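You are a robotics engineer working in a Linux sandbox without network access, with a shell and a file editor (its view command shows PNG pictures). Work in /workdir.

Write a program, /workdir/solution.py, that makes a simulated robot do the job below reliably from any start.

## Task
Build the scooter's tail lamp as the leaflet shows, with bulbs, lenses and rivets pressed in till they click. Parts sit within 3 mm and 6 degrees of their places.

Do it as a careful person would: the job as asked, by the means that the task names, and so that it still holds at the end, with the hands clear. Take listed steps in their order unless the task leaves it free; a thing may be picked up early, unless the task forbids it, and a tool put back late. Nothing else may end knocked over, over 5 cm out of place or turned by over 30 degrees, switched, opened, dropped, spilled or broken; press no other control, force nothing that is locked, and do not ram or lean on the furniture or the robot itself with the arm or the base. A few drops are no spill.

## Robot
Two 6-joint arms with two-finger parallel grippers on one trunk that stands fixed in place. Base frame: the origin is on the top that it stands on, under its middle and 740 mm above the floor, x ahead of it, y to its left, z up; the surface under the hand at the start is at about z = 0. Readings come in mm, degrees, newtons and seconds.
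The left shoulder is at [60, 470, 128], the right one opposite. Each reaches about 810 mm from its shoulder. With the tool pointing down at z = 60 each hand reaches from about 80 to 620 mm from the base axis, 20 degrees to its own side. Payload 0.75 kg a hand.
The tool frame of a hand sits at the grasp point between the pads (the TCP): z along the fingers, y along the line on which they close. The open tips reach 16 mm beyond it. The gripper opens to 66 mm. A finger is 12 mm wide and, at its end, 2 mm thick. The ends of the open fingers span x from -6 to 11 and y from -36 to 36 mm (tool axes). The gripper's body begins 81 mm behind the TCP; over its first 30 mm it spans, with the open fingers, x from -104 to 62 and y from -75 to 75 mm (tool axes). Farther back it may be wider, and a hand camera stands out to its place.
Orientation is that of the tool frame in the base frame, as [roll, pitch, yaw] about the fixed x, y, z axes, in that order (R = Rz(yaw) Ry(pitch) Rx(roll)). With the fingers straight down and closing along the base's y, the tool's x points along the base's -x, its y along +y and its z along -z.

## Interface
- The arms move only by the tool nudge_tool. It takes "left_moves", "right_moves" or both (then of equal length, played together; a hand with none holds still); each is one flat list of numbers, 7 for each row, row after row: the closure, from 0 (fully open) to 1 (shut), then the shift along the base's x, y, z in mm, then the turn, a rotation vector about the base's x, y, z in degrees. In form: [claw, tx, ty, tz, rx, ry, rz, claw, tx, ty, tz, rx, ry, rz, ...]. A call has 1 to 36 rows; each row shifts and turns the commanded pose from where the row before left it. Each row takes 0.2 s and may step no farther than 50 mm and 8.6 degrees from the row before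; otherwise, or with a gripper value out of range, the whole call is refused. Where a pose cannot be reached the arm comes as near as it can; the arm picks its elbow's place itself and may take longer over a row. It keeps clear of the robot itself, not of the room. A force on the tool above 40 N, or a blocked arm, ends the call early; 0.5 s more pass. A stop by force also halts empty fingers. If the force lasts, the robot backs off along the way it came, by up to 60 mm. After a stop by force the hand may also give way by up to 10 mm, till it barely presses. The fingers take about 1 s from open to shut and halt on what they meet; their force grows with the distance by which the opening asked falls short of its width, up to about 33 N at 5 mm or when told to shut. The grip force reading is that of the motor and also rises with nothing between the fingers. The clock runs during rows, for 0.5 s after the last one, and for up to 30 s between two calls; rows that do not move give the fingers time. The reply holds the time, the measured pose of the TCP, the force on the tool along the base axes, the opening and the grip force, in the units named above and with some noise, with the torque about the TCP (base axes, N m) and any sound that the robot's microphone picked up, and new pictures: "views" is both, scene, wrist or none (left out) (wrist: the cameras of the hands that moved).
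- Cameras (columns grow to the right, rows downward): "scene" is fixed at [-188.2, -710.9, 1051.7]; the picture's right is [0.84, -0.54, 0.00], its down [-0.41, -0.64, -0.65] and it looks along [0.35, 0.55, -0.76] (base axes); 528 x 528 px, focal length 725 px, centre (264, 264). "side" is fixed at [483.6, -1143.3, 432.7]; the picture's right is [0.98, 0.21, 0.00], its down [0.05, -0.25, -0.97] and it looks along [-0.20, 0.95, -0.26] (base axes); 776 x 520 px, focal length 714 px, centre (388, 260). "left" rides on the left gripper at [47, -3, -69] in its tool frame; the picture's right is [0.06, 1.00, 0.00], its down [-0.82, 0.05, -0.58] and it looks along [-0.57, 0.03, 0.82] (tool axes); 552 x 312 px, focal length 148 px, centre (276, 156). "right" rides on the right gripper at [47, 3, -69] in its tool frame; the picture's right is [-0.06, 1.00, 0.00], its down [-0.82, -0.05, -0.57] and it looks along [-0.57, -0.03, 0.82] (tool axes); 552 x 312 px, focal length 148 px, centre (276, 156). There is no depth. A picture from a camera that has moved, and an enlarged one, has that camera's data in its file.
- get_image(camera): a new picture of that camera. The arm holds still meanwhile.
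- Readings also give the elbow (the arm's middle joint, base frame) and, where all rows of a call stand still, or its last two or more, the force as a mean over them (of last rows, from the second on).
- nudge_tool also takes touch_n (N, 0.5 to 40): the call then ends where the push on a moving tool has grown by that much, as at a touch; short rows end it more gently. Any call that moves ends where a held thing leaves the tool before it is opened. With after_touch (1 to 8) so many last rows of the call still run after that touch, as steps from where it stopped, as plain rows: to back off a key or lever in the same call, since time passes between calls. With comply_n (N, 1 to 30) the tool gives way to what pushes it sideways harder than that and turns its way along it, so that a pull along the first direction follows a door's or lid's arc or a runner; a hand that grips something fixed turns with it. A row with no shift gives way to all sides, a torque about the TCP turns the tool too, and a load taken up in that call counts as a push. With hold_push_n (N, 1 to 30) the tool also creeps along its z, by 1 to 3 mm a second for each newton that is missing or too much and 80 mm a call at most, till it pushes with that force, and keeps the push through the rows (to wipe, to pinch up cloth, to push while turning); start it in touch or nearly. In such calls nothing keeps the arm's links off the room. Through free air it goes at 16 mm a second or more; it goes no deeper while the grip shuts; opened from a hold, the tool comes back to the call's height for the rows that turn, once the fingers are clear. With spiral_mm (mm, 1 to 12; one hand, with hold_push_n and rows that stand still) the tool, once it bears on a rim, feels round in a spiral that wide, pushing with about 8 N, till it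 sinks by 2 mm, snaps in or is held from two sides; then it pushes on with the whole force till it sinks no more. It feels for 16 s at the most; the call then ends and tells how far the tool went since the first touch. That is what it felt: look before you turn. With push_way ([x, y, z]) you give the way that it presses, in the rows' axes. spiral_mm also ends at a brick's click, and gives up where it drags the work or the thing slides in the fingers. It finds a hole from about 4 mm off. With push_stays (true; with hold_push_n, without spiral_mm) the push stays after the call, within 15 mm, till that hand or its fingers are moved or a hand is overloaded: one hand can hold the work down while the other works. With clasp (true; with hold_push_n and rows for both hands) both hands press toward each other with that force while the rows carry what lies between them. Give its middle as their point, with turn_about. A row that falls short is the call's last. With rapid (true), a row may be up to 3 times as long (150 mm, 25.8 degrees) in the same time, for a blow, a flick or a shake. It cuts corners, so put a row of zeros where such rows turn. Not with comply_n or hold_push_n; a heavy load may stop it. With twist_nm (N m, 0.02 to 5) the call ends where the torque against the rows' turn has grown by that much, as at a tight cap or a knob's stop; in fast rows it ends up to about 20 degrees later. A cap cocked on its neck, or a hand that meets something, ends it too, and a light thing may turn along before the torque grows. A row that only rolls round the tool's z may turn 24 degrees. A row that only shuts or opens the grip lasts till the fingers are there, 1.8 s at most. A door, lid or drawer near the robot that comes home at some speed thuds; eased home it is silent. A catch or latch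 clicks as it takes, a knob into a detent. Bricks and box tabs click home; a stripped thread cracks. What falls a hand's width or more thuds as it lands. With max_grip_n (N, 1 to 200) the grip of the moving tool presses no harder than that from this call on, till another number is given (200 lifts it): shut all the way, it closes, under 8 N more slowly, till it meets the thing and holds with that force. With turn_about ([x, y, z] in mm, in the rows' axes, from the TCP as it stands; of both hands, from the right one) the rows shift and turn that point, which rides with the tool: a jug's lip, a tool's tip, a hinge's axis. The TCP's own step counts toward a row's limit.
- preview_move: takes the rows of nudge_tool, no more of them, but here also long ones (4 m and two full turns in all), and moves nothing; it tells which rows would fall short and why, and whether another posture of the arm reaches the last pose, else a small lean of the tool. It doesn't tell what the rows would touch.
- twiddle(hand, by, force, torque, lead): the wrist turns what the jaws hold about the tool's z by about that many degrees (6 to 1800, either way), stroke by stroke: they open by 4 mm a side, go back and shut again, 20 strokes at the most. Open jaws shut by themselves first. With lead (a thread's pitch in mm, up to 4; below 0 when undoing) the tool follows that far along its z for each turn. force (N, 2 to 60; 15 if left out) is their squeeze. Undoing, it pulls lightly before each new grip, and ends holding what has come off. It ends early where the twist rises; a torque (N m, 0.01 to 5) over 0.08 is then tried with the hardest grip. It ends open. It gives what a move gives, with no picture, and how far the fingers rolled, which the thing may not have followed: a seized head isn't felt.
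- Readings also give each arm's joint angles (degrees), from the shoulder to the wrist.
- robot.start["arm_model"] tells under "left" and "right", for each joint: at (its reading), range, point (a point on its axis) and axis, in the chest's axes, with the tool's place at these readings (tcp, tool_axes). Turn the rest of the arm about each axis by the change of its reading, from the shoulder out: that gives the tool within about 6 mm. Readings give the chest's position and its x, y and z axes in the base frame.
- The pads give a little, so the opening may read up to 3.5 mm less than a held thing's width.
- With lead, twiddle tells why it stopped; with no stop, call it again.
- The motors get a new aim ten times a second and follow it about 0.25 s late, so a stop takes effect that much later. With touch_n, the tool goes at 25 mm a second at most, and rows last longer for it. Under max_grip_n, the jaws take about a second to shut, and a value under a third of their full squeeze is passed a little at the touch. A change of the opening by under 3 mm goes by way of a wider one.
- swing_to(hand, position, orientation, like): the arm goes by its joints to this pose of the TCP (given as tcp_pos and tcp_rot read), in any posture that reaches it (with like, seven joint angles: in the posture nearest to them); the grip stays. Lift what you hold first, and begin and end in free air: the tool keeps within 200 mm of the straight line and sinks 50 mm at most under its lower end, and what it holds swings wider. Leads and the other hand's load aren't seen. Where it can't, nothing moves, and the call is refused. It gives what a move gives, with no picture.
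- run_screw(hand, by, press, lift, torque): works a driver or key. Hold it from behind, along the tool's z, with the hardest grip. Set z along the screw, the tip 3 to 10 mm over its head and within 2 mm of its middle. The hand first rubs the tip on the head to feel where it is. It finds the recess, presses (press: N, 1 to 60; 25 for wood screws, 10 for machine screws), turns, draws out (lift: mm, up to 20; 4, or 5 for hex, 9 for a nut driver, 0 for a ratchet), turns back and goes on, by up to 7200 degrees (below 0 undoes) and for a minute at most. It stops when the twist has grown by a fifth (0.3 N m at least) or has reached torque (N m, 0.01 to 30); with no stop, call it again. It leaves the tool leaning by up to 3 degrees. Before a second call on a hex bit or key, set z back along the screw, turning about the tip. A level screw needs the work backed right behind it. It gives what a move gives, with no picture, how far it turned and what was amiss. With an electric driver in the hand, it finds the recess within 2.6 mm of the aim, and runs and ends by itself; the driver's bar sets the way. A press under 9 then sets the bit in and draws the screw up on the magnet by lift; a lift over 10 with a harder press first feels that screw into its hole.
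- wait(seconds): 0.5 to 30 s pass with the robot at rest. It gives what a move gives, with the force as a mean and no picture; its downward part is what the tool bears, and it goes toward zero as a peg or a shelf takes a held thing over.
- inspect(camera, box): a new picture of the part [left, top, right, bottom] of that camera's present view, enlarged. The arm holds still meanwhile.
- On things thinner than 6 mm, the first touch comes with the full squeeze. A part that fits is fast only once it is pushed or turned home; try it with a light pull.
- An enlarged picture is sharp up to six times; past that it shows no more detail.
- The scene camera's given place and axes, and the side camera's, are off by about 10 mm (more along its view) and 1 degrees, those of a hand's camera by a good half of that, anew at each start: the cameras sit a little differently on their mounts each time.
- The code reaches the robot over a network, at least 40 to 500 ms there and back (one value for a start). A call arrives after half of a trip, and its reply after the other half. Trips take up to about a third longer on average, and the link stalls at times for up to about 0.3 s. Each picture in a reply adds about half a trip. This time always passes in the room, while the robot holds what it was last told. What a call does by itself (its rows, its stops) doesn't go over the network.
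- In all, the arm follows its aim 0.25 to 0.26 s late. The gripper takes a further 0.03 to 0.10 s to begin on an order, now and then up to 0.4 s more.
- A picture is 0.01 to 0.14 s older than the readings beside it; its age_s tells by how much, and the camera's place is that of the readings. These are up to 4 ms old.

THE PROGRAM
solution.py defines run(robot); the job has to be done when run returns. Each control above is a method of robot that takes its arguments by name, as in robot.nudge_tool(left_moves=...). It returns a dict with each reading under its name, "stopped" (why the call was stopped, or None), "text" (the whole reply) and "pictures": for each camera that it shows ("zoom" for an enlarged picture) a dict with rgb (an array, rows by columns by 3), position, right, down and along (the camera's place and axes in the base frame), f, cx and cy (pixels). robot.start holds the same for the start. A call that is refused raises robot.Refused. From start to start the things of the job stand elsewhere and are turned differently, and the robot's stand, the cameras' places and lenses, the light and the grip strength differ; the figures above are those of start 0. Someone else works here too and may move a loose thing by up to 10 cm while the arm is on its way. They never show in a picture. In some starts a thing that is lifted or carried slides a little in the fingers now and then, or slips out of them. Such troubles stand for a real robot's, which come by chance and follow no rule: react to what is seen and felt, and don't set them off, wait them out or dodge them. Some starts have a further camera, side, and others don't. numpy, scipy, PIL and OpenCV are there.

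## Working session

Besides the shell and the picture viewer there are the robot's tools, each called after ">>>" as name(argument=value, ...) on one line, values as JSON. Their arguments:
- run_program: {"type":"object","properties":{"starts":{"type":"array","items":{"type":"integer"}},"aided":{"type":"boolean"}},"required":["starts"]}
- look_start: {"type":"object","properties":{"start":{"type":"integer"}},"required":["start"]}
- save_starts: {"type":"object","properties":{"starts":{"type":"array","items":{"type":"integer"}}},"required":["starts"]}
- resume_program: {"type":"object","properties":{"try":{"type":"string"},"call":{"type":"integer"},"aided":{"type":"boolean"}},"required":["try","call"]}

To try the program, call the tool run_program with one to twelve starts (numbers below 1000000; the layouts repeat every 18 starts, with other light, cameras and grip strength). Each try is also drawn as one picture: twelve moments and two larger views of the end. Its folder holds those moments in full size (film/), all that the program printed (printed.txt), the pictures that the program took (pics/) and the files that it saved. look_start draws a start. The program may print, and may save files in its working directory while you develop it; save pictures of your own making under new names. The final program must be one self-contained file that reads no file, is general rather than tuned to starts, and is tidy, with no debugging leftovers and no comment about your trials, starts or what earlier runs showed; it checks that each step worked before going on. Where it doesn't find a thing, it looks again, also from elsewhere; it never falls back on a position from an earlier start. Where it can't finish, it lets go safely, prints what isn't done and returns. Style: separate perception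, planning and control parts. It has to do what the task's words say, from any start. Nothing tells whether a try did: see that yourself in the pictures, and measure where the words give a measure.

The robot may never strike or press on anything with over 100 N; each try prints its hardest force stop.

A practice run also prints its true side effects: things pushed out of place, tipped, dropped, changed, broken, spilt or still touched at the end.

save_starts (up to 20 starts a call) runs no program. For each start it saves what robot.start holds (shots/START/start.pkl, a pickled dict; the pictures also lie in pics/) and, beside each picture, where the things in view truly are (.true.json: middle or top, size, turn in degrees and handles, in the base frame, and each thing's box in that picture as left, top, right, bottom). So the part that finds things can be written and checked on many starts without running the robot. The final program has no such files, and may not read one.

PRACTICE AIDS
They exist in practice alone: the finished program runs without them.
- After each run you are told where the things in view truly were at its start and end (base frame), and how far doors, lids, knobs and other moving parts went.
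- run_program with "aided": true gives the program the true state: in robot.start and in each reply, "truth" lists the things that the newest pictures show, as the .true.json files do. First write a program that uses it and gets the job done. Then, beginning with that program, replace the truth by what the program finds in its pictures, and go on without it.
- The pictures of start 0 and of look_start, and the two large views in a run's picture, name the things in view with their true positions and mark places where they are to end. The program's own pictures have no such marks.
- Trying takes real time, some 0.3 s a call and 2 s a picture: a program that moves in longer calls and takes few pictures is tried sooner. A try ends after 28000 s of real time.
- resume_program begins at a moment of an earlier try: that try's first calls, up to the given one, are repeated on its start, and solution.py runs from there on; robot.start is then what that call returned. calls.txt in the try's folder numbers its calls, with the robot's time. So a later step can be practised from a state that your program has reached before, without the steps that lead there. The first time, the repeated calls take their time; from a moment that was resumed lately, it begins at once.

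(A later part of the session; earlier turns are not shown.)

```bash
cd /workdir && cat src/e_find.py src/f_plan.py
```

```text
@dataclass(eq=False)
class Part:
    kind: Kind
    frame: np.ndarray
    place: float = None                          # where along the housing it sits, once it is home
    tried: list = field(default_factory=list)    # tool poses from which taking it has failed

    @property
    def centre(self):
        return carry(self.frame, self.kind.shape.centre)

    @property
    def cloud(self):
        return carry(self.frame, self.kind.shape.cloud)

    @property
    def bodies(self):
        return [(self.frame, solid) for solid in self.kind.shape.solids]


def has_colour(logs, colour):
    tint = np.stack([logs[..., 0] - logs[..., 1], logs[..., 1] - logs[..., 2], logs.mean(-1)], -1)
    low, high = np.transpose(colour)
    return ((tint > low) & (tint < high)).all(-1)


def likeness(kind, views, frame):
    """From 0 to 1: how well the pictures' edges and colours agree with a part in that pose."""
    sharp, tinted, total = [], [], 1
    for view in views:
        eye = carry(inverse(frame), view.eye)
        edges, skin = kind.shape.plain.edges(eye), view.project(carry(frame, kind.shape.skin(eye)))
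        pixels, normals = view.trace(edges, frame)
        normals = normals * max(1.0, 0.35 * view.pixels_per_mm(frame[:3, 3]))
        spots = pixels[:, None] + normals[:, None] * np.linspace(-1, 1, 5)[:, None]
        across, along = (sample(view.logs, spots - way[:, None]) - sample(view.logs, spots + way[:, None])
                         for way in (normals, normals[:, ::-1] * (1, -1)))
        strength = edge_strength(across, edges.contrast[:, None]) - 2 * abs(edge_strength(along, edges.contrast[:, None]))
        sharp += list(np.clip(strength.max(1) / 0.08, 0, 1)[view.shows(pixels)])
        tinted += list(has_colour(sample(view.logs, skin[None])[0], kind.colour)[view.shows(skin)])
        total = max(total, len(edges))
    if len(sharp) < 0.35 * total or not tinted:
        return 0.0
    return np.mean(sharp) * min(1.0, np.mean(tinted) / 0.8) * min(1.0, 0.5 + 0.6 * len(sharp) / total)


def spread_of(frame, about, sizes):
    """Nudges of a frame that stand for shifts and turns along the axes of another one."""
    local = inverse(frame) @ about
    return np.array([difference(pose(), local @ nudged(pose(), step / 1000) @ inverse(local)) * 1000
                     for step in np.diag(sizes)])


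class Scan:
    """Slides the parts' outlines over a picture that is laid on the bench."""
    LEVEL, TILE, BORDER, WAYS = 15.0, 48, 190, 12

    def __init__(self, view):
        self.view = view
        self.low = np.round(view.eye[:2]) - 600
        logs, valid = view.plan(self.low, self.low + 1200, self.LEVEL)
        left, top, width, height = cv2.boundingRect(valid.astype(np.uint8))
        crop = np.s_[top:top + max(height, 8), left:left + max(width, 8)]
        self.logs, self.valid, self.low = logs[crop], valid[crop], self.low + (top, left)
        slopes = np.gradient(cv2.GaussianBlur(self.logs, (0, 0), 0.6), axis=(0, 1))
        ways = [edge_strength(slopes[0] * np.cos(turn) + slopes[1] * np.sin(turn), ANY)
                for turn in np.arange(self.WAYS) * np.pi / self.WAYS]
        self.edges = [cv2.dilate(np.clip((ways[k] - 2.5 * ways[k - self.WAYS // 2]) / 0.03, 0, 1), np.ones((3, 3)))
                      for k in range(self.WAYS)]

    def candidates(self, kind, tip):
        """Likely poses of a kind of part, upright or tipped over by an angle, with their scores."""
        rest, tinted = kind.resting(tip), has_colour(self.logs, kind.colour) & self.valid
        reach = norm(carry(rest, kind.shape.cloud)[:, :2]).max()
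        solid = cv2.morphologyEx(tinted.astype(np.float32), cv2.MORPH_OPEN, np.ones((2, 2)))
        enough = cv2.boxFilter(solid, -1, (int(1.4 * reach),) * 2, normalize=False) > 0.3 * reach * kind.width
        maps = np.where(self.valid, self.edges + [tinted], 0.45).astype(np.float32)
        maps = np.pad(maps, [(0, 0)] + [(self.BORDER, self.BORDER + self.TILE)] * 2, constant_values=0.45)
        windows = np.lib.stride_tricks.sliding_window_view(maps, (self.TILE,) * 2, axis=(1, 2))
        yaws = np.arange(0, 360 if tip % 180 else 180 if kind.oblong else 1, np.clip(250 / reach, 2.5, 15))
        found = []
        for row in range(0, len(enough), self.TILE):
            for column in range(0, enough.shape[1], self.TILE):
                if not enough[row:row + self.TILE, column:column + self.TILE].any():
                    continue
                frames = [flat_pose(*(self.low + (row, column) + self.TILE // 2), 0, yaw) @ rest for yaw in yaws]
                scores = np.array([self._scores(kind.shape.plain, frame, windows) for frame in frames])
                for i, j in peaks_of(np.maximum(scores.max(0) - 0.3, 0), 5, 3):
                    shift = (i - self.TILE // 2, j - self.TILE // 2, 0)
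                    found.append((scores[:, i, j].max(), shifted(frames[scores[:, i, j].argmax()], shift)))
        return found

    def _scores(self, shape, frame, windows):
        eye = self.view.eye

        def laid(points):
            rays = carry(frame, points) - eye
            return eye[:2] + rays[:, :2] * (self.LEVEL - eye[2]) / rays[:, 2:] - self.low

        def mean_of(layers, spots):
            spots = np.clip(np.round(spots).astype(int) + self.BORDER - self.TILE // 2,
                            0, np.array(windows.shape[1:3]) - 1)
            return windows[layers, spots[:, 0], spots[:, 1]].mean(0)

        local_eye = carry(inverse(frame), eye)
        edges = shape.edges(local_eye)
        spots = laid(edges.points)
        along = laid(edges.points + edges.along) - spots
        ways = np.round(np.arctan2(-along[:, 0], along[:, 1]) / np.pi * self.WAYS).astype(int) % self.WAYS
        return mean_of(ways, spots) * np.minimum(mean_of(-1, laid(shape.skin(local_eye))) / 0.8, 1)


def find_parts(views, known, wanted, tips):
    """The wanted kinds of part, as many of each as the list names, where no known body stands."""
    views = [view.without(known) for view in views]
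    scans, sightings = [Scan(view) for view in views], []
    for kind in dict.fromkeys(wanted):
        for tip in tips:
            spots = []
            for _, frame in sorted((c for scan in scans for c in scan.candidates(kind, tip)), key=lambda c: -c[0]):
                if len(spots) < 14 and all(norm(frame[:3, 3] - spot) > 8 for spot in spots):
                    spots.append(frame[:3, 3])
                    seeing = [view for view in views if view.shows(view.project(Part(kind, frame).cloud)).mean() > 0.3]
                    turn = 5 if kind.oblong or tip % 180 else 0.01
                    spread = spread_of(frame, pose(frame[:3, 3]), (3, 3, 2, 0.01, 0.01, turn))
                    frame = fit_edges(kind.shape.plain, seeing, frame, spread, 3.0).frame
                    sightings.append((likeness(kind, seeing, frame), Part(kind, frame), seeing))
    parts = []
    for score, part, seeing in sorted(sightings, key=lambda s: -s[0] * s[1].kind.shape.size.prod() ** 0.1):
        others = [body for other in parts for body in other.bodies]
        part.score = score
        if (score > 0.4 and sum(other.kind is part.kind for other in parts) < wanted.count(part.kind)
                and likeness(part.kind, [view.without(others) for view in seeing], part.frame) > 0.4):
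            parts.append(part)
    return parts


def has_gone(part, views, others):
    """Whether pictures that show a part's place show it empty."""
    views = [view.without(others) for view in views]
    seeing = [view for view in views if view.shows(view.project(part.cloud)).mean() > 0.9]
    fit = fit_edges(part.kind.shape.plain, seeing, part.frame, (3, 3, 2, 1, 1, 3), 4.0)
    return bool(seeing) and likeness(part.kind, seeing, fit.frame) < 0.25


def find_leaflets(views):
    """The sheets of paper that lean at the far side of the bench, as bodies."""
    paper, lean = ((-0.02, 0.1), (-0.03, 0.16), (-0.4, 0.8)), 27.0
    low, high = np.array([350, -620]), np.array([760, 620])
    sheets = np.zeros(high - low, np.uint8)
    for view in views:
        logs, valid = view.plan(low, high, 0.0)
        sheets |= valid & has_colour(logs, paper)
    sheets = cv2.morphologyEx(sheets, cv2.MORPH_CLOSE, np.ones((7, 7)))
    sheets = cv2.morphologyEx(sheets, cv2.MORPH_OPEN, np.ones((5, 45)))
    bodies = []
    for contour in cv2.findContours(sheets, cv2.RETR_EXTERNAL, cv2.CHAIN_APPROX_SIMPLE)[0]:
        corners = cv2.approxPolyDP(cv2.convexHull(contour), 4, True)[:, 0, ::-1] + low
        sides = [(a, b) for a, b in zip(corners, np.roll(corners, -1, 0)) if (b - a)[1] > 2 * abs(b - a)[0]]
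        if cv2.contourArea(contour) < 1200 or not sides:
            continue
        a, b = max(sides, key=lambda side: norm(side[1] - side[0]))
        half = norm(b - a) / 2
        frame = (flat_pose(*(a + b) / 2, 0, np.degrees(np.arctan2(a[0] - b[0], b[1] - a[1])))
                 @ pose((-3, 0, 0), rot((0, lean, 0))))
        face = carry(frame, [[(0, y, z) for y in np.linspace(-half, half, 30)] for z in range(5, 120, 5)])
        seen = [has_colour(sample(view.logs, view.project(face)), paper)[view.shows(view.project(face))]
                for view in views]
        if np.concatenate(seen).mean() > 0.4:
            bodies.append((frame, prism(1, 0, 305, (29, half + 2), (30, 0))))
    return bodies


class PartlyHidden:
    """A shape less those of its edges that other bodies hide."""

    def __init__(self, shape, frame, bodies):
        self.shape = shape
        self.bodies = [(inverse(where) @ frame, solid) for where, solid in bodies
                       if solid.distance(carry(inverse(where) @ frame, shape.bulk)).min() < 50]

    def edges(self, eye):
        edges = self.shape.edges(eye)
        for into, solid in self.bodies:
            edges = edges[~solid.covers(carry(into, eye), carry(into, edges.points + 0.5 * UP))]
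        return edges


def best_fit(shape, view, guess, spread, reach, starts, good=0.7):
    """Fit from one start after another, till one is good."""
    best = None
    for start in [guess] + starts:
        fit = fit_edges(shape, [view], guess, spread, reach, start)
        if best is None or fit.support * min(1, fit.shown / 0.3) > best.support:
            best = fit
        if best.support > good:
            break
    return best


def with_blade(shape, view, frame, spread):
    """Fit a bulb whose turn about its own axis is not known."""
    spread = np.vstack([spread, (0, 0, 0, 0, 0, 12)])
    fits = [fit_edges(shape, [view], frame @ flat_pose(0, 0, 0, turn), spread, 1.2) for turn in range(0, 180, 15)]
    return max(fits, key=lambda fit: fit.support)


def locate(part, view, bodies):
    """A loose part's pose in a close picture, or None if it is not there."""
    kind, frame = part.kind, part.frame
    shape = PartlyHidden(kind.shape.plain, frame, bodies)
    lying, perched = 45 < tilt_of(frame) < 135, part.cloud[:, 2].min() > 20
    tilt, turn = 6 if lying or perched else 0.01, 5 if lying or kind.oblong else 0.01
    shifts = [(0, 0, 8), (6, 0, 0), (-6, 0, 0), (0, 6, 0), (0, -6, 0)]
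    spread = spread_of(frame, pose(part.centre), (5, 5, 4, tilt, tilt, turn))
    fit = best_fit(shape, view, frame, spread, 5.0, [shifted(frame, shift) for shift in shifts])
    foot = carry(fit.frame, kind.shape.cloud)[:, 2].min()
    if foot < 4:
        sight = carry(fit.frame, kind.shape.centre) - view.eye
        spread = spread_of(frame, pose(part.centre), (3, 3, 0.3, tilt, tilt, turn))
        fit = fit_edges(shape, [view], shifted(fit.frame, -sight * foot / sight[2]), spread, 2.0)
    if fit.support < 0.5 or fit.shown < 0.3 or likeness(kind, [view], fit.frame) < 0.15:
        return None
    if kind.shape.plain is not kind.shape:
        fit = with_blade(kind.shape, view, fit.frame, spread)
    return fit.frame


def locate_in_hand(kind, view, held, blade_known):
    """A part's pose in the tool's frame. It may have slid along the pads or swung between them."""
    guess, pad = view.tool @ held, view.tool @ pose(Hand.PAD)
    spread = spread_of(guess, pad, (3, 0.6, 3, 1, 6, 1))
    slides = [(x, 0, z, 0, swing, 0) for swing in (0, 14, -14) for x in (0, 5, -5) for z in (0, 5, 10, -5)]
    starts = [nudged(pad, np.array(slide, float)) @ inverse(pad) @ guess for slide in slides[1:]]
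    fit = best_fit(kind.shape.plain, view, guess, spread, 3.0, starts)
    if fit.support < 0.45:
        return None
    if kind.shape.plain is not kind.shape:
        sure = blade_known and fit_edges(kind.shape, [view], fit.frame, np.vstack([spread, (0, 0, 0, 0, 0, 4)]), 1.5)
        fit = sure if sure and sure.support > 0.85 * fit.support else with_blade(kind.shape, view, fit.frame, spread)
    return inverse(view.tool) @ fit.frame


def sits_at(part, view, bodies):
    """Whether a picture shows a part in the pose in which it is taken to be."""
    shape = PartlyHidden(part.kind.shape.plain, part.frame, bodies)
    fit = fit_edges(shape, [view], part.frame, (1.5, 1.5, 1.5, 1.5, 1.5, 1.5), 2.5)
    off = difference(part.frame, fit.frame)
    return fit.support > 0.45 and norm(off[:3]) < 3 and norm(off[3:]) < 6


# =============================================================================
# Planning
# =============================================================================

CLEAR_HEIGHT = 58.0     # above every loose part


class Bench:
    """What stands where, and how much room a hand has."""

    def __init__(self, housing, arms):
        self.housing = housing
        self.parts = []
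        self.leaflets = []
        self.fixed = [(housing, solid) for solid in HOUSING.solids]
        self.fixed += [(pose(), prism(50, 0, 45)), (pose(), prism(38, 0, 130, at=(-8, 0))),
                       (pose(), prism(30, 0, 600, at=(-40, 0)))]
        for arm in arms:
            foot = flat_pose(*arm.links.shoulder[:2])
            self.fixed += [(foot, prism(108, 0, 12)), (foot, prism(72, 0, 165))]

    def seat(self, kind, place):
        return self.housing @ pose((place, 0, kind.seat))

    def loose(self, kind):
        return [part for part in self.parts if part.kind is kind and part.place is None]

    def free_places(self, kind):
        taken = [part.place for part in self.parts if part.kind is kind]
        return [place for place in kind.places if place not in taken]

    def missing(self):
        return [kind for kind in ORDER
                for _ in range(len(kind.places) - sum(part.kind is kind for part in self.parts))]

    def bodies(self, but=None):
        return self.fixed + self.leaflets + [body for part in self.parts if part is not but for body in part.bodies]

    def room(self, points, but=None, enough=12.0):
        """The distance from some points to the bench's top and to each thing, as far as it matters."""
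        low, high = points.min(0), points.max(0)
        gaps = [min(enough, 2 * low[2])]
        for frame, solid in self.bodies(but):
            centre = carry(frame, solid.centre)
            if norm(np.clip(centre, low, high) - centre) < solid.radius + enough:
                near = points[norm(points - centre) < solid.radius + enough]
                gaps.append(solid.distance(carry(inverse(frame), near)).min(initial=enough))
        return np.array(gaps)

    def trespass(self, points):
        """How far low points reach toward the neighbouring jobs' things."""
        return max(0.0, abs(points[points[:, 2] < 90, 1] - self.housing[1, 3]).max(initial=0) - 335)


@dataclass
class Grasp:
    arm: Arm
    hold: np.ndarray      # the tool's pose in the part's frame
    width: float          # of what lies between the fingers
    opening: float
    goal: np.ndarray      # where the part goes
    cost: float


def pose_cost(bench, arm, tool, opening, but):
    """How awkward a tool pose is; infinite if it is out of reach or in something's way."""
    margin = arm.links.margin(tool)
    if abs(tool[2, 1]) > 0.3 or margin < 3 or arm.links.margin(shifted(tool, 45 * UP)) < 0:
        return np.inf
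    points = carry(tool, HAND.points(opening))
    room, q = bench.room(points, but), arm.links.solve(tool)
    if room.min() < 0.8:
        return np.inf
    posture = (max(0, 25 - margin) / 12) ** 2 + (q[3] / 40) ** 2 + (q[5] / 110) ** 2 + (tool[2, 1] / 0.1) ** 2
    return (12 / room - 1).sum() + bench.trespass(points) / 8 + posture


def holds_on(part):
    """Ways to hold a part as it stands or lies: tool poses in its frame, each with its awkwardness."""
    kind, tilt = part.kind, tilt_of(part.frame)
    yaws = np.arange(0, 360, 180 if kind.oblong else 15)
    if tilt < 45:
        leans = {lean: ((lean - 10) / 14) ** 2 for lean in (10, 0, 20, 30, -10, -20, 40)}
    elif tilt < 135:
        yaws = np.degrees(np.arctan2(part.frame[2, 1], part.frame[2, 0])) + np.array([0, 180])
        leans = {side * lean: 2.0 for lean in (42, 48, 54, 60, 66, 80, 90, 100) for side in (1, -1)}
    else:
        leans = {side * lean: 2.0 for lean in (125, 140, 155) for side in (1, -1)}
    for lean, cost in leans.items():
        angle = np.radians(abs(lean))
        height = kind.tips_at + 7 * np.cos(angle) + 5 * np.sin(angle)
        if abs(lean) > 70:
            height = kind.shape.solids[0].centre[2]
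        for along in np.array([0, 0.16, -0.16] if kind.oblong else [0]):
            for yaw in yaws:
                pad = pose((along * kind.shape.size[0], 0, height), hand_rotation(yaw, lean))
                tool = part.frame @ pad @ pose(-Hand.PAD)
                short = part.cloud[:, 2].min() + 2.0 - carry(tool, HAND.finger[:10])[:, 2].min()
                yield inverse(part.frame) @ shifted(tool, max(0, short) * UP), cost + 12 * abs(along)


def turns_of(kind, seated):
    """The turns about its own axis in which a part may end up."""
    return np.arange(0, 360, kind.period if kind.period and (seated or kind.oblong) else 15)


def plan_grasp(bench, arms, part, goal, seated=True, holds=None, width=None):
    """The handiest way to take a part from where it is to a goal, or None."""
    width, best, put_costs = width or part.kind.width, None, {}
    goals = [goal @ flat_pose(0, 0, 0, turn) for turn in turns_of(part.kind, seated)]
    for hold, base in holds or holds_on(part):
        tool = part.frame @ hold
        base += 6 * sum(norm(difference(tool, failed)[3:]) < 25 for failed in part.tried)
        for arm in arms:
            if best and base > best.cost:
                continue
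            take, opening = min((pose_cost(bench, arm, tool, opening, part) + 24 / (opening - width), opening)
                                for opening in np.minimum(width + np.array([14, 7]), Arm.OPENING))
            for turned in goals if base + take < (best.cost if best else np.inf) else []:
                key = arm.side, tuple(np.round(turned @ hold, 2).ravel())
                if key not in put_costs:
                    put_costs[key] = pose_cost(bench, arm, turned @ hold, width + 6, part)
                if base + take + put_costs[key] < (best.cost if best else np.inf):
                    best = Grasp(arm, hold, width, opening, turned, base + take + put_costs[key])
    return best


def free_spots(bench, part, tip):
    """Poses on a clear piece of the bench, where the arms reach well, for a part tipped by that angle."""
    middle = bench.housing[:2, 3] * (1, 0)
    spots = [np.array([x, y]) for x in range(130, 441, 30) for y in range(-150, 151, 30)]
    yaws = range(0, 360, 45) if tip else (90,)
    for x, y in sorted(spots, key=lambda spot: norm((spot - middle) * (0.5, 1))):
        for yaw in yaws:
            frame = flat_pose(x, y, 0, yaw) @ part.kind.resting(tip)
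            if bench.room(carry(frame, part.kind.shape.bulk), part, 25.0)[1:].min(initial=25.0) > 24:
                yield frame


def plan_shift(bench, arms, part, seat):
    """A way to put a part down elsewhere, so that it can be taken to its seat from there."""
    tilt = tilt_of(part.frame)
    if part.kind.oblong and tilt > 45:
        return None
    for spot in itertools.islice(free_spots(bench, part, 0 if tilt < 45 else 90), 24):
        if plan_grasp(bench, arms, Part(part.kind, spot), seat):
            grasp = plan_grasp(bench, arms, part, spot, False)
            if not grasp and part.kind is SURROUND:
                walls = [(pose((0, side * 26.2, 11.5), hand_rotation(yaw, lean)) @ pose(-Hand.PAD), abs(lean) / 10)
                         for side in (1, -1) for yaw in (0, 180) for lean in (0, 15, 30)]
                grasp = plan_grasp(bench, arms, part, spot, False, walls, 4.2)
            if grasp:
                return grasp
    return None


def plan_put(bench, arm, part, held, goal, width, seated):
    """The turn of a goal that suits a part as it really lies in the hand, or None."""
    goals = [goal @ flat_pose(0, 0, 0, turn) for turn in turns_of(part.kind, seated)]
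    costs = [pose_cost(bench, arm, shifted(turned, 2.5 * UP) @ inverse(held), width + 4, part) for turned in goals]
    return goals[np.argmin(costs)] if min(costs) < np.inf else None


def choose_part(bench, arms, kind):
    """Which loose part goes next, and to which place; twins are shared out so that both go easily."""
    parts, places = bench.loose(kind), bench.free_places(kind)
    costs = {}
    for part, place in itertools.product(parts, places):
        if norm((part.centre - bench.seat(kind, place)[:3, 3])[:2]) < 12:
            return part, place
        grasp = plan_grasp(bench, arms, part, bench.seat(kind, place)) if len(places) > 1 else None
        costs[part, place] = grasp.cost if grasp else 100.0
    sharings = [list(zip(parts, order)) for order in itertools.permutations(places)]
    return min(min(sharings, key=lambda pairs: sum(costs[pair] for pair in pairs)), key=costs.get)


def raised(tool, points, height):
    """A tool pose, lifted till the points that ride with it are all above a height."""
    return shifted(tool, max(0.0, height - carry(tool, points)[:, 2].min()) * UP)


def plan_route(bench, arm, goal, points, but=None):
    """Tool poses that lead up, across and down to a goal, as low as is safe."""
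    start, routes = arm.tool, []
    sweep = norm((carry(goal, points) - carry(start, points))[:, :2]).max()
    for height in ((0.0,) if sweep < 25 else ()) + (CLEAR_HEIGHT, 75, 100, 140, 200):
        ends = [raised(tool, points, height) for tool in (start, goal)]
        room = min(bench.room(carry(arm.links.forward(q), points), but, 15.0).min()
                   for q in arm.links.line(*ends, 14.0, 8.0))
        beyond_reach = max(0.0, -min(arm.links.margin(end) for end in ends) - 6)
        routes.append((room - 2 * beyond_reach, ends + [goal]))
        if routes[-1][0] > min(14.0, 2 + sweep / 5):
            break
    return max(routes, key=lambda route: route[0])[1]


def plan_view(bench, camera, spot, distance=330.0, yaw=0.0):
    """A tool pose from which a camera looks down on a spot as steeply as it can, and its slant."""
    arm, target = camera.arm, np.r_[spot[:2], 0.0]
    axis = unit(np.cross(target - arm.links.shoulder, UP))
    for slant in range(0, 55, 3):
        tool = camera.watching(target, distance, rot(axis * slant) @ hand_rotation(yaw, -6), ahead=6)
        if arm.links.margin(tool) > 3 and bench.room(carry(tool, HAND.points(Arm.OPENING)), None, 25.0).min() > 20:
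            return tool, slant
    return None, np.inf
```

```bash
cd /workdir && cat src/g_job.py; cat dev/trace.py dev/rec.py
```

```text
# =============================================================================
# The job
# =============================================================================

class Setback(Exception):
    """A step has not worked and may be tried again."""


class GiveUp(Exception):
    """The job cannot be finished."""


@dataclass
class Load:
    """A part in a hand."""
    arm: Arm
    part: Part
    held: np.ndarray      # its pose in the tool's frame
    width: float

    @property
    def frame(self):
        return self.arm.tool @ self.held

    @property
    def gripped(self):
        return self.width - 5 < self.arm.width < self.width + 2.5 and self.arm.width > 1

    def tool_for(self, frame, lift=0.0):
        return shifted(frame, lift * UP) @ inverse(self.held)


class Job:
    # Distance, yaw, lean and roll of the left hand for its looks at the housing; the right one mirrors them.
    HOUSING_LOOKS = ((260, 0, 5, -12), (200, -30, 15, 0), (220, -60, 12, 0), (200, -125, 5, 12),
                     (190, -180, 10, 15), (150, -10, 28, 0), (200, 45, 0, -10), (290, 0, 5, -35),
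                     (140, 0, 0, -5), (180, 0, -22, -15))
    SURVEY = np.array([(510, -260), (370, -260), (230, -260), (90, -260), (90, 0), (230, 0), (370, 0), (510, 0),
                       (90, 260), (230, 260), (370, 260), (510, 260), (510, 80)], float)

    def __init__(self, robot):
        self.robot = robot
        self.arms = [Arm(robot, side) for side in ("left", "right")]
        self.cameras = {arm: HandCamera(robot, arm) for arm in self.arms}
        self.bench = None
        self.working = None       # the arm that is out over the bench
        self.load = None
        self.last_seen = {}       # for a kind of part that has gone missing
        self.decoys = []          # sightings that a close look did not bear out
        self.unclicked = []

    def run(self):
        self.calibrate()
        self.survey()
        for _ in range(3):
            for kind in ORDER:
                self.fit_all(kind)
            if self.check_lamp():
                break

    def undone(self):
        """What is left of the job, in words."""
        left = [f"{kind.name} not fitted" for kind in ORDER
                for _ in (self.bench.free_places(kind) if self.bench else kind.places)]
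        return left + [f"{part.kind.name} in place, but no click heard" for part in self.unclicked]

    # ---- moving about -------------------------------------------------------

    @staticmethod
    def parking(arm):
        return pose((280, 430 * arm.sign, 230), hand_rotation(0))

    def travel(self, arm, goal, opening=None):
        """Take a hand to a pose, over whatever is in the way, with the other arm parked."""
        if self.working is not arm:
            self.park()
        self.working = arm
        if opening:
            arm.ask_opening(opening)
        points, load = HAND.points(max(arm.width, opening or 0)), self.load
        if load:
            points = np.vstack([points, carry(load.held, load.part.kind.shape.bulk)])
        first, second, goal = plan_route(self.bench, arm, goal, points, load and load.part)
        arm.move(first, first, second, second, goal, step=25.0 if load else 40.0)

    def park(self):
        if self.working:
            self.travel(self.working, self.parking(self.working), Arm.OPENING)
            self.working = None

    def rise(self, arm, height=CLEAR_HEIGHT):
        """Go straight up, gently at first."""
        points = HAND.points(arm.width)
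        if self.load:
            points = np.vstack([points, carry(self.load.held, self.load.part.kind.shape.cloud)])
        start = arm.tool
        lift = max(5.0, raised(start, points, height)[2, 3] - start[2, 3])
        lifts = [step for step in (1.5, 4, 8, 14, 22, 32, 44, 58) if step < lift - 2] + [lift]
        arm.follow([arm.links.solve(shifted(start, step * UP)) for step in lifts])

    # ---- looking ------------------------------------------------------------

    def calibrate(self):
        """Look at the housing from many sides, to learn its pose and each arm's errors."""
        calibration = Calibration(list(self.cameras.values()))
        for arm in self.arms:
            arm.renew_command()
            arm.move(self.parking(arm))
        for arm, camera in self.cameras.items():
            spots = sorted(self.SURVEY + (40, 0), key=lambda spot: norm(spot - self.SURVEY.mean(0)))
            if calibration.housing is not None:
                spots.insert(0, calibration.housing[:2, 3])
            if not any(self.sight_housing(calibration, camera, spot, self.HOUSING_LOOKS[0]) for spot in spots):
                raise GiveUp("the housing is nowhere to be seen")
            for look in self.HOUSING_LOOKS[1:]:
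                self.sight_housing(calibration, camera, calibration.housing[:2, 3], look)
            arm.move(self.parking(arm))
            if calibration.count(camera) < 5:
                raise GiveUp("the housing cannot be seen well enough")
        self.bench = Bench(calibration.housing, self.arms)

    def sight_housing(self, calibration, camera, spot, look):
        arm, (distance, yaw, lean, roll) = camera.arm, look
        tool = camera.watching(np.r_[spot, Housing.RIM], distance, hand_rotation(yaw * arm.sign, lean, roll * arm.sign))
        if arm.links.margin(tool) < 0:
            return False
        camera.note_given_place(arm.move(tool, views="wrist"))
        if calibration.count(camera):
            view = camera.look(carry(calibration.housing, HOUSING.corners), 25 if calibration.count(camera) < 2 else 6)
        else:
            view = camera.look_wide(1.5)
        fit = find_housing(view, calibration.housing)
        if fit.support > 0.7:
            calibration.add(camera, view, fit)
        return fit.support > 0.7

    def look_down(self, spots, yaw=0.0):
        """Pictures of these spots of the bench, each by the arm that has the better view."""
        views = []
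        for spot in spots:
            plans = [(*plan_view(self.bench, camera, spot, yaw=yaw), arm) for arm, camera in self.cameras.items()]
            tool, _, arm = min(plans, key=lambda plan: plan[1] + 8 * (plan[2] is not self.working))
            if tool is not None:
                self.travel(arm, tool, Arm.OPENING)
                views.append(self.cameras[arm].look_wide(2.5))
        return views

    def survey(self):
        views = self.look_down(self.SURVEY)
        self.bench.leaflets = find_leaflets(views)
        self.bench.parts += find_parts(views, self.bench.bodies(), self.bench.missing(), (0,))

    def search(self, kind):
        """Look for a part, first round where it was last seen, then farther afield, then from other angles."""
        rounds = [(self.SURVEY, 0), (self.SURVEY + (-60, 110), 25), (self.SURVEY + (60, -110), -25)]
        if kind in self.last_seen:
            spot = self.last_seen[kind][:2]
            rounds.insert(0, (spot + [(-60, 0), (60, 0)], 0))
            rounds.insert(1, (spot + [(-150, -90), (150, -90), (150, 90), (-150, 90)], 0))
        for spots, yaw in rounds:
            views = self.look_down(spots, yaw)
            self.bench.parts = [part for part in self.bench.parts
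                                if part.place is not None or not has_gone(part, views, self.bench.bodies(part))]
            decoys = [body for part in self.decoys for body in part.bodies
                      if sum(norm(part.centre - other.centre) < 15 for other in self.decoys) > 1]
            for tip in (0, 90, 180):
                wanted = [other for other in self.bench.missing() if tip == 0 or other is kind]
                self.bench.parts += find_parts(views, self.bench.bodies() + decoys, wanted, (tip,))
                if self.bench.loose(kind):
                    return
        raise GiveUp(f"a {kind.name} is nowhere to be seen")

    def lose(self, part):
        self.bench.parts.remove(part)
        self.last_seen[part.kind] = part.centre

    def look_in_hand(self, blade_known=True):
        load = self.load
        view = self.cameras[load.arm].look(carry(load.frame, load.part.kind.shape.cloud), 7)
        held = locate_in_hand(load.part.kind, view, load.held, blade_known)
        if held is not None:
            load.held = held
        elif not load.gripped:
            raise Setback(f"the {load.part.kind.name} is no longer in the hand")

    def check_seated(self, arm, parts):
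        """Look whether parts sit where they should; those that do not count as loose again."""
        view = self.cameras[arm].look(np.vstack([part.cloud for part in parts]), 8)
        for part in parts:
            if not sits_at(part, view, self.bench.bodies(part)):
                part.place = None
        return all(part.place is not None for part in parts)

    def check_lamp(self):
        """A last look at the parts that show from outside."""
        arm = self.working or self.arms[0]
        self.travel(arm, plan_view(self.bench, self.cameras[arm], self.bench.housing[:2, 3], 290.0)[0], Arm.OPENING)
        return self.check_seated(arm, [part for part in self.bench.parts if part.kind in ORDER[-4:]])

    # ---- fitting parts ------------------------------------------------------

    def fit_all(self, kind):
        for _ in range(len(kind.places) + 10):
            if not self.bench.free_places(kind):
                return
            try:
                self.recover()
                self.fit_one(kind)
            except (Setback, Stopped) as trouble:
                print(f"{kind.name}: {trouble}")
        if self.bench.free_places(kind):
            raise GiveUp(f"a {kind.name} will not go in")

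    def fit_one(self, kind):
        if not self.bench.loose(kind):
            self.search(kind)
        part, place = choose_part(self.bench, self.arms, kind)
        grasp, direct = self.approach(part, self.bench.seat(kind, place))
        lying = tilt_of(part.frame) > 45
        self.take(part, grasp)
        self.rise(grasp.arm, max(CLEAR_HEIGHT, part.cloud[:, 2].min() + kind.shape.size[2]))
        if lying:
            self.look_in_hand(blade_known=False)
        if not direct:
            self.put_down(grasp.goal)
            return
        others = [other for other in self.bench.free_places(kind) if other != place]
        for place in [place] + others + [place]:
            clicked = self.insert(self.bench.seat(kind, place))
            if clicked or not kind.clicks:
                break
        self.let_go()
        part.frame, part.place = self.bench.seat(kind, place), place
        if not self.check_seated(grasp.arm, [part]):
            raise Setback("it does not sit as it should")
        if kind.clicks and not clicked:
            self.unclicked.append(part)

    def approach(self, part, seat):
        """Hover over a part and see just where it is. Gives a grasp, and whether that leads straight to the seat."""
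        seen_from = None
        for _ in range(4):
            direct = plan_grasp(self.bench, self.arms, part, seat)
            grasp = direct or plan_shift(self.bench, self.arms, part, seat)
            if not grasp:
                self.lose(part)
                raise Setback("there is no way to take it")
            top = max(CLEAR_HEIGHT, part.cloud[:, 2].max() + 18)
            hover = raised(part.frame @ grasp.hold, HAND.points(grasp.opening), top)
            if seen_from is not None and self.working is grasp.arm:
                step = difference(seen_from, hover)
                if norm(step[:3]) < 25 and norm(step[3:]) < 35:
                    break
            self.travel(grasp.arm, hover, max(grasp.opening, 45))
            view = self.cameras[grasp.arm].look(part.cloud, 11)
            frame, seen_from = locate(part, view, self.bench.bodies(part)), view.tool
            if frame is None:
                self.lose(part)
                self.decoys.append(part)
                raise Setback("it is not where it was")
            part.frame = frame
        return grasp, direct is not None

    def take(self, part, grasp):
        arm, tool = grasp.arm, part.frame @ grasp.hold
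        above = raised(tool, HAND.points(grasp.opening), max(CLEAR_HEIGHT, part.cloud[:, 2].max() + 8))
        arm.ask_opening(grasp.opening)
        arm.move(above, above, above, tool, step=10.0)
        part.tried.append(tool)
        if not arm.settle(tool, Hand.PAD):
            raise Setback("the fingers do not get down beside it")
        arm.set_opening(0)
        held = inverse(arm.tool) @ part.frame
        middle = carry(held, carry(grasp.hold, Hand.PAD))
        self.load = Load(arm, part, shifted(held, (0, -middle[1], 0)), grasp.width)
        if not self.load.gripped:
            raise Setback("the fingers have not closed on it")
        part.tried.pop()

    def insert(self, seat):
        """Bring the held part over its seat and press it home. Tells whether it clicked."""
        load = self.load
        arm, kind = load.arm, load.part.kind
        depth = kind.mouth - kind.seat
        under = [other.cloud[:, 2].max() for other in self.bench.parts if other.place is not None
                 and norm((other.frame - seat)[:2, 3]) < kind.shape.size[0] / 2 + 20]
        hover = max([CLEAR_HEIGHT] + [top + 8 for top in under]) - kind.seat

        def height():
            return (load.frame - seat)[2, 3]

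        def aim():
            goal = plan_put(self.bench, arm, load.part, load.held, seat, load.width, True)
            if goal is None:
                raise Setback("it lies badly in the hand")
            return goal

        for miss in ((0, 0), (0, 0), (1.2, 0), (-1.2, 0), (0, 1.2), (0, -1.2)):
            self.travel(arm, load.tool_for(aim(), hover))
            self.look_in_hand()
            goal = shifted(aim(), (*miss, 0))
            if norm(difference(arm.tool, load.tool_for(goal, hover))[3:]) > 8:
                self.travel(arm, load.tool_for(goal, hover))
            arm.move(load.tool_for(goal, hover - 3), load.tool_for(goal, depth + 2.5), step=8.0)
            arm.settle(load.tool_for(goal, depth + 2.5), load.held[:3, 3])
            arm.sounds.clear()
            arm.move(load.tool_for(goal, depth - 5), step=1.5)
            if height() < depth - 2.5:
                arm.move(load.tool_for(goal), step=3.0)
                if height() < 4 and self.press_home(goal) and height() < 2.5:
                    return arm.clicked
            self.rise(arm, kind.seat + hover)
        raise Setback("it does not find its seat")

    def press_home(self, goal):
        """Press the held part down, harder till it clicks, and ease off again."""
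        load = self.load
        arm, foot = load.arm, load.held[:3, 3]
        for force in (5.0, 10.0, 15.0) if load.part.kind.clicks else (2.0,):
            arm.press(load.tool_for(goal, min(0.0, (load.frame - goal)[2, 3] - 1)), foot, force / 2, force, force, force)
            if arm.clicked:
                break
        arm.press(arm.tool, foot, force / 2, 0.0, 0.0)
        return load.gripped

    def put_down(self, spot):
        """Stand or lay the held part on the bench."""
        load = self.load
        self.travel(load.arm, load.tool_for(spot, 25))
        self.look_in_hand()
        load.arm.move(load.tool_for(spot, 20), load.tool_for(spot, 4), step=6.0)
        load.arm.move(load.tool_for(spot, -2), step=1.0)
        load.arm.press(load.arm.tool, Hand.PAD, 0.0, 0.0)
        load.part.frame = spot
        self.let_go()

    def let_go(self):
        load, self.load = self.load, None
        top = carry(load.frame, load.part.kind.shape.cloud)[:, 2].max()
        load.arm.set_opening(load.width + 6)
        self.rise(load.arm, max(CLEAR_HEIGHT, top + 18))

    def recover(self):
        """After a setback: get the hand empty and clear, and its command known."""
        arm, load = self.working, self.load
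        if not arm:
            return
        if load and not load.gripped:
            load.part.frame = load.frame
            self.lose(load.part)
            self.let_go()
        if carry(arm.tool, HAND.points(arm.width))[:, 2].min() < CLEAR_HEIGHT - 5 or not arm.command_known:
            self.rise(arm, 90.0)
        if not arm.command_known:
            arm.renew_command()
        if self.load:
            tip = 0 if tilt_of(load.frame) < 45 else 90
            spots = (plan_put(self.bench, arm, load.part, load.held, spot, load.width, False)
                     for spot in free_spots(self.bench, load.part, tip))
            spot = next((spot for spot in spots if spot is not None), None)
            if spot is None:
                raise GiveUp(f"there is no room to put the {load.part.kind.name} down")
            self.put_down(spot)


def run(robot):
    job = Job(robot)
    try:
        job.run()
    except (GiveUp, Stopped, robot.Refused) as reason:
        print(f"Cannot finish: {reason}")
    try:
        job.recover()
        job.park()
    except (GiveUp, Setback, Stopped, robot.Refused) as reason:
        print(f"Cannot clear the hands: {reason}")
    undone = job.undone()
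    print("Not done: " + "; ".join(undone) if undone else "The tail lamp is built.")
def f1(v): return ' '.join(f'{x:.1f}' for x in np.atleast_1d(v))
def f0(v): return ' '.join(f'{x:.0f}' for x in np.atleast_1d(v))
_G={}
def _log(*s): _G['r'].note('log',s=' '.join(str(x) for x in s))
def _after(owner,name,fn,before=None):
    get,put=(owner.__getitem__,owner.__setitem__) if isinstance(owner,dict) else (lambda n:getattr(owner,n),lambda n,v:setattr(owner,n,v))
    old=get(name)
    def new(*a,**k):
        if before: before(*a,**k)
        r=old(*a,**k)
        if fn: fn(r,*a,**k)
        return r
    put(name,new)
def _state(j):
    P=lambda p:(p.kind.name,p.frame,p.place)
    return dict(arms=[(a.offsets,a.command,a.command_known,a.claw) for a in j.arms],cams=[(c.mount,c.given_mount,c.given_shift,c.greys) for c in j.cameras.values()],housing=j.bench.housing,
      parts=[P(p) for p in j.bench.parts],leaf=[(f,s.half[1]) for f,s in j.bench.leaflets],working=j.working and j.working.side)
_g=globals()
_after(_g,'fit_edges',lambda r,*a,**k:_G.__setitem__('sup',_G.get('sup',[])+[r.support]))
def _sup(): s=_G.pop('sup',[0]); return f'sup {s[0]:.2f}/{max(s):.2f}/{s[-1]:.2f}#{len(s)}'
_clr=lambda *a,**k:_G.pop('sup',0)
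_after(HandCamera,'look_at_box',lambda v,c,b:_G['r'].note('view',what=c.arm.side,camera=v.camera,tool=v.tool,w=c.arm.width,grey=np.median(c.greys,0) if c.greys else 0.))
_after(Job,'calibrate',lambda r,j:_log('housing',f1(j.bench.housing[:3,3]),f1(yaw_of(j.bench.housing)),[len(c.greys) for c in j.cameras.values()]))
_after(_g,'find_parts',lambda r,v,k,w,t:_log('find',len(v),'views tip',t,'want',len(w),'got',len(r),[(p.kind.name,f0(p.centre)) for p in r] if len(w)<13 else ''))
def _loc(r,p,v,b):
    _G['r'].note('fit',what='locate',kind=p.kind.name,guess=p.frame,frame=r); _log('locate',None if r is None else f1(difference(p.frame,r))+f' z {r[2,3]:.1f} like {likeness(p.kind,[v],r):.2f}',_sup())
_after(_g,'locate',_loc,_clr)
def _inh(r,k,v,h,b):
    _G['r'].note('fit',what='hand',kind=k.name,guess=v.tool@h,frame=None if r is None else v.tool@r); _log('inhand',None if r is None else f1(difference(pose(Hand.PAD),r@inverse(h)@pose(Hand.PAD))),_sup())
_after(_g,'locate_in_hand',_inh,_clr)
_after(_g,'sits_at',lambda r,p,v,b:(_G['r'].note('fit',what='sits',kind=p.kind.name,guess=p.frame,frame=p.frame),_log('sits' if r else 'NOTSITS',p.kind.name,_sup())),_clr)
_after(Job,'fit_one',None,lambda j,k:(_G['r'].note('state',**_state(j)),_log('==',k.name)))
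_after(Job,'take',lambda r,j,p,g:_log('took',g.arm.side,f0(p.centre),'lean',f0(180-tilt_of(g.hold)),'cost',f1(g.cost),'w',g.arm.width))
def _ph(r,j,goal):
    l=j.load; e=(l.frame-goal)[:3,3]; T=l.arm.tool; y=T[:3,1]; _log('pressed',l.part.kind.name,'err',f1([e@np.cross(UP,y),e@y,e[2]]),'u',f0(carry(inverse(j.bench.housing),goal[:3,3])[0]),'uv',f1((e@j.bench.housing[:3,:3])[:2]),l.arm.side,l.arm.sounds)
_after(Job,'press_home',_ph)
_after(Job,'put_down',None,lambda j,s:_log('PUTDOWN',f0(s[:3,3]),f0(tilt_of(s))))
_print=print
def print(*a): _log('PRINT',*a); _print(*a)
_run=run
def run(robot):
    _G['r']=Rec(robot); t=_tm.process_time(); _run(_G['r']); _log('cpu',round(_tm.process_time()-t))
import pickle as _pk, time as _tm, os as _os, cv2 as _cv
class Rec:
    """dev only: records all calls"""
    def __init__(s, robot):
        s._r=robot; s.Refused=robot.Refused; s.start=robot.start; s.n=0
        s.f=open('log.pkl','wb'); s._dump('start',{},robot.start,0)
    def _dump(s,name,kw,r,dt):
        q=dict(r); q["pictures"]={} if _os.environ.get("DRY") else {c:{k:(v if k!='rgb' else _cv.imencode('.png',v)[1]) for k,v in p.items()} for c,p in r.get('pictures',{}).items()}
        _pk.dump(dict(n=s.n,name=name,kw=kw,r=q,dt=dt),s.f); s.f.flush()
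    def note(s,tag,/,**kw):
        _pk.dump(dict(n=s.n,name='note',tag=tag,kw=kw,r={}),s.f); s.f.flush()
    def __getattr__(s,name):
        fn=getattr(s._r,name)
        def call(**kw):
            t=_tm.time(); r=fn(**kw); s.n+=1; s._dump(name,kw,r,_tm.time()-t); return r
        return call
```

```bash
cd /workdir && cat dev/fake.py dev/dry.py dev/det.py dev/show.py dev/lg.py dev/pre.py dev/ed.py dev/res.py tr.py
```

```text
from pre import *
import solution as S
class Fake:
    class Refused(Exception): pass
    def __init__(s,n,aided=True):
        from tr import truth
        s.start=pickle.load(open(f'shots/{n}/start.pkl','rb')); s.start['truth']=truth(n); s.r=dict(s.start); s.r['stopped']=None; s.r['text']=''
        s.T={k:S.pose(s.start[k+'_tcp_pos'],S.Rotation.from_euler('xyz',s.start[k+'_tcp_rot'],degrees=True).as_matrix()) for k in('left','right')}
        s.M={k:S.inverse(s.T[k])@S.HandCamera.given_pose(s.start['pictures'][k]) for k in s.T}
    def pic(s,k):
        p=dict(s.start['pictures'][k])
        if k in s.T: C=s.T[k]@s.M[k]; p.update(position=C[:3,3],right=C[:3,0],down=C[:3,1],along=C[:3,2])
        return p
    def rep(s):
        r=dict(s.r)
        for k,T in s.T.items(): r[k+'_tcp_pos']=T[:3,3]; r[k+'_tcp_rot']=S.Rotation.from_matrix(T[:3,:3]).as_euler('xyz',degrees=True)
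        r['pictures']={k:s.pic(k) for k in s.T}; return r
    def nudge_tool(s,**kw):
        json.dumps(kw)
        for k in s.T:
            for row in np.reshape(kw.get(k+'_moves',[]),(-1,7)): s.T[k]=S.pose(s.T[k][:3,3]+row[1:4],S.rot(row[4:])@s.T[k][:3,:3])
        return s.rep()
    def swing_to(s,**kw): return s.rep()
    def wait(s,**kw): return s.rep()
    def inspect(s,camera,box): json.dumps(box); return dict(pictures=dict(zoom=s.pic(camera)))
if __name__=='__main__':
    import os
    def cal(robot,arms,cams):
        c=S.Calibration(cams); c.housing=S.flat_pose(265,-40,0,90); return c
    S.calibrate=cal; F=Fake(int(sys.argv[1])); os.chdir('/tmp'); S.run(F); print('ran')
"""offline logic run: perception replaced by truth"""
from fake import *
from tr import truth
import os
KN=kinds()
def dry(n,mod=None):
    F=Fake(n); T=truth(n); hy=10 if n in(4,5) else -40
    S.Arm._give=lambda s,m:(np.zeros(6),np.zeros(6)); S.Arm.STIFFNESS=np.full(6,1e9)
    def cal(j):
        for a in j.arms: a.renew_command(); a.move(j.parking(a))
        j.bench=S.Bench(S.flat_pose(263.4,hy,0,90),j.arms); F.job=j
    def survey(j):
        j.look_down(j.SURVEY); j.bench.parts=[S.Part(KN[t['name']],S.flat_pose(*t['centre'][:2],t['foot_top_z'][0],t['yaw'])) for t in T if t['name'] in KN]
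        s=j.bench.loose(S.SURROUND)[0]; x={1:546,4:536,9:514,10:523,11:544,12:544,14:554,15:544,7:516,17:535,0:545}.get(n,s.cloud[:,0].max()+18)
        j.bench.leaflets=[(S.flat_pose(x-3,-40-57*(n==15)+40*(n==11))@S.pose(rotation=S.rot((0,27,0))),S.prism(1,0,305,(29,214),(30,0)))]
        if mod: mod(j)
    S.Job.calibrate=cal; S.Job.survey=survey; S.locate=lambda p,*a:p.frame; S.locate_in_hand=lambda k,v,h,b:h; S.sits_at=lambda *a:True
    S.Load.gripped=True; S.Arm.clicked=True
    os.chdir('/tmp'); S.run(F); os.chdir('/workdir')
    out=[]
    with open('/tmp/log.pkl','rb') as h:
        while True:
            try: e=pickle.load(h)
            except Exception: break
            if e.get('tag')=='log': out.append(e['kw']['s'])
    return out
if __name__=='__main__':
  for n in map(int,sys.argv[1:]):
    o=dry(n); print(n,[(s.split()[1][0]+s.split()[6]+':'+s.split()[8]) if s.startswith('took') else s for s in o if s.startswith(('took','PUT','cpu'))])
from pre import *
from solution import *
from tr import truth
import os
KN=kinds()
def data(s):
    f=f'/tmp/sv{s}.pkl'
    if not os.path.exists(f):
        L=load(13,s); H=flat_pose(*[e['kw'] for e in L if e.get('tag')=='calres'][0]['values'][-4:]); wb={}
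        ins=[e for e in L if e['name']=='inspect']
        for side,e in(('left',ins[1]),('right',ins[11])):
            p=e['r']['pictures']['zoom']; v=View(p,HandCamera.given_pose(p)); wb[side]=np.median(sample(v.logs,v.project(carry(find_housing(v).frame,HOUSING.grey))[None])[0],0)
        V=getviews(L,'survey'); pickle.dump((H,[(e['r']['pictures']['zoom'],v.camera,wb['right' if i<8 else 'left']) for i,(e,v) in enumerate(zip(ins[-13:],V))]),open(f,'wb'))
    H,D=pickle.load(open(f,'rb')); return H,[View(*d) for d in D]
if __name__=='__main__':
  for s in map(int,sys.argv[1:]):
    H,V=data(s); t0=time.time(); lf=find_leaflets(V); b=Bench(H); T=[t for t in truth(s%18) if t['name'] in KN]
    known=[(pose(),prism(48,0,70))]+[(H,x) for x in HOUSING.solids]+lf+[(flat_pose(60,y),prism(105,0,80)) for y in(470,-470)]
    P=find_parts(V,known,[KN[t['name']] for t in T]*3,[0])
    print(s,round(time.time()-t0),[(f[:2,3].round().tolist(),round(yaw_of(f),1),round(x.half[1])) for f,x in lf]); good=[];bad=[]
    for p in P:
        m=[t for t in T if KN[t['name']] is p.kind and norm(p.centre-t['centre'])<10]
        if m: T.remove(m[0]); good.append(f"{p.kind.name[:2]+p.kind.name.split()[-1][0]} {p.score:.2f}"+(f" z{p.frame[2,3]:.0f}" if abs(p.frame[2,3])>2.5 else ''))
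        else: bad.append(f"{p.kind.name} {p.score:.2f} {p.centre.round()}")
    print('  ',', '.join(good)); print('   FALSE',bad,'MISSED',[(t['name'],t['centre']) for t in T])
import sys; from lg import load
a=sys.argv; L=load(a[1],a[2] if a[2]!='-' else None,False); lo=int(a[3]) if len(a)>3 else 0; hi=int(a[4]) if len(a)>4 else 1e9
for e in L:
    if e.get('tag')=='log' and lo<=e['n']<=hi: print(e['n'],e['kw']['s'][:400])
import pickle,cv2,glob,numpy as np
def rundir(run,start=None):
    return sorted(glob.glob(f'/workdir/runs/{int(run):03d}_'+(f'start{start}' if start is not None else '*')))[0]
def load(run,start=None,decode=True):
    out=[]
    with open(rundir(run,start)+'/log.pkl','rb') as h:
        while True:
            try: e=pickle.load(h)
            except Exception: break
            if decode:
                for p in e['r'].get('pictures',{}).values(): p['rgb']=cv2.imdecode(p['rgb'],1)
            out.append(e)
    return out
import sys; sys.path[:0]=['/workdir/dev','/workdir']
import numpy as np,cv2,pickle,json,time
from lg import load
from kin import *
from plot import plot
from mont import mont
np.set_printoptions(precision=2,suppress=True,linewidth=200)
from cam import *
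def getviews(L,what=None):
    import solution as S
    out=[]
    for e in L:
        if e['name']=='inspect': p=e['r']['pictures']['zoom']
        if e.get('tag')=='view' and what in(None,e['kw']['what']):
            v=S.View(p,e['kw']['camera']); v.kw=e['kw']; v.tool=e['kw']['tool']; v.n=e['n']; out.append(v)
    return out
def big(v,s=1,gamma=1):
    return cv2.resize((255*(v.rgb[...,::-1]/255.)**gamma).astype(np.uint8),None,fx=s,fy=s,interpolation=cv2.INTER_CUBIC)
def dots(im,uv,s=1,col=(0,255,0),r=1):
    for u in np.atleast_2d(uv):
        if abs(u).max()<5000: cv2.circle(im,tuple(int(v) for v in np.round(((u+.5)*s-.5)*16)),int(r*16),col,-1,cv2.LINE_AA,4)
    return im
def kinds():
    import solution as S
    return {'long reflector':S.LONG_REFLECTOR,'round reflector':S.ROUND_REFLECTOR,'clear stop bulb':S.CLEAR_BULB,'orange indicator bulb':S.ORANGE_BULB,'red lens':S.RED_LENS,'orange lens':S.ORANGE_LENS,'black lamp surround':S.SURROUND,'push rivet':S.RIVET}
import glob
def rep(old,new,f=None):
    hits=[g for g in ([f] if f else sorted(glob.glob('/workdir/src/*.py'))) if old in open(g).read()]
    assert len(hits)==1,(hits,old[:70])
    s=open(hits[0]).read(); assert s.count(old)==1,(s.count(old),old[:70]); open(hits[0],'w').write(s.replace(old,new))
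def between(a,b,new):
    hits=[g for g in sorted(glob.glob('/workdir/src/*.py')) if a in open(g).read()]
    assert len(hits)==1,(hits,a)
    s=open(hits[0]).read(); assert s.count(a)==1,a; i=s.index(a); j=s.index(b,i+len(a)) if b else len(s); open(hits[0],'w').write(s[:i]+new+s[j:])
"""usage: res.py run start call -> prints python source that restores the state"""
from pre import *
import solution as S, base64, zlib
L=load(sys.argv[1],sys.argv[2],False); N=int(sys.argv[3])
st=dict(L[0]['r']); st['pictures']={k:{a:b for a,b in p.items() if a!='rgb'} for k,p in st['pictures'].items()}
cmd={};claw={};pairs={'left':[],'right':[]};vals=None
for e in L:
    if e.get('tag')=='calres': vals=e['kw']['values']
    if e['n']>N: break
    kw=e['kw']
    if e['name']=='swing_to': cmd[kw['hand']]=S.pose(kw['position'],S.Rotation.from_euler('xyz',kw['orientation'],degrees=True).as_matrix())
    if e['name']=='nudge_tool':
        for k in cmd:
            for row in np.reshape(kw.get(k+'_moves',[]),(-1,7)): cmd[k]=S.pose(cmd[k][:3,3]+row[1:4],S.rot(row[4:])@cmd[k][:3,:3]); claw[k]=row[0]
            if k in e['r']['pictures']: pairs[k].append({k+'_tcp_pos':e['r'][k+'_tcp_pos'],k+'_tcp_rot':e['r'][k+'_tcp_rot'],'pictures':{k:{a:b for a,b in e['r']['pictures'][k].items() if a!='rgb'}}})
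print('STATE=',base64.b64encode(zlib.compress(pickle.dumps((st,cmd,claw,pairs,vals)))))
print('''
def restore(robot):
    import base64,zlib
    st,cmd,claw,pairs,vals=_pk.loads(zlib.decompress(base64.b64decode(STATE)))
    for p in st['pictures'].values(): p['rgb']=np.zeros((int(2*p['cy']),int(2*p['cx']),3),np.uint8)
    robot=Rec(robot); robot.start=st; arms=[Arm(robot,s) for s in('left','right')]; cams=[HandCamera(robot,a) for a in arms]; r=robot.wait(seconds=.5)
    for a,c in zip(arms,cams):
        for p in pairs[a.side]: c.note_given_place(p)
        a._read(r); a.command=cmd[a.side]; a.command_known=True; a.claw=float(claw[a.side])
    cal=Calibration(cams); cal.values=vals; cal._apply(vals)
    return robot,arms,cams,cal
''')
import json,glob
def truth(s):
    out={}
    for f in glob.glob(f'shots/{s}/pics/*.true.json'):
        for t in json.load(open(f))['things']:
            k=(t['name'],tuple(t.get('centre',t.get('top',[0]))))
            out[k]=t
    return [out[k] for k in sorted(out)]
if __name__=='__main__':
  for s in range(18):
    print(s,'; '.join(f"{''.join(w[:3] for w in t['name'].split())} {int(t['centre'][0])},{int(t['centre'][1])}@{int(t['yaw'])}"+(f" T{t['tilt']}" if t['tilt'] else '') for t in truth(s)))
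```

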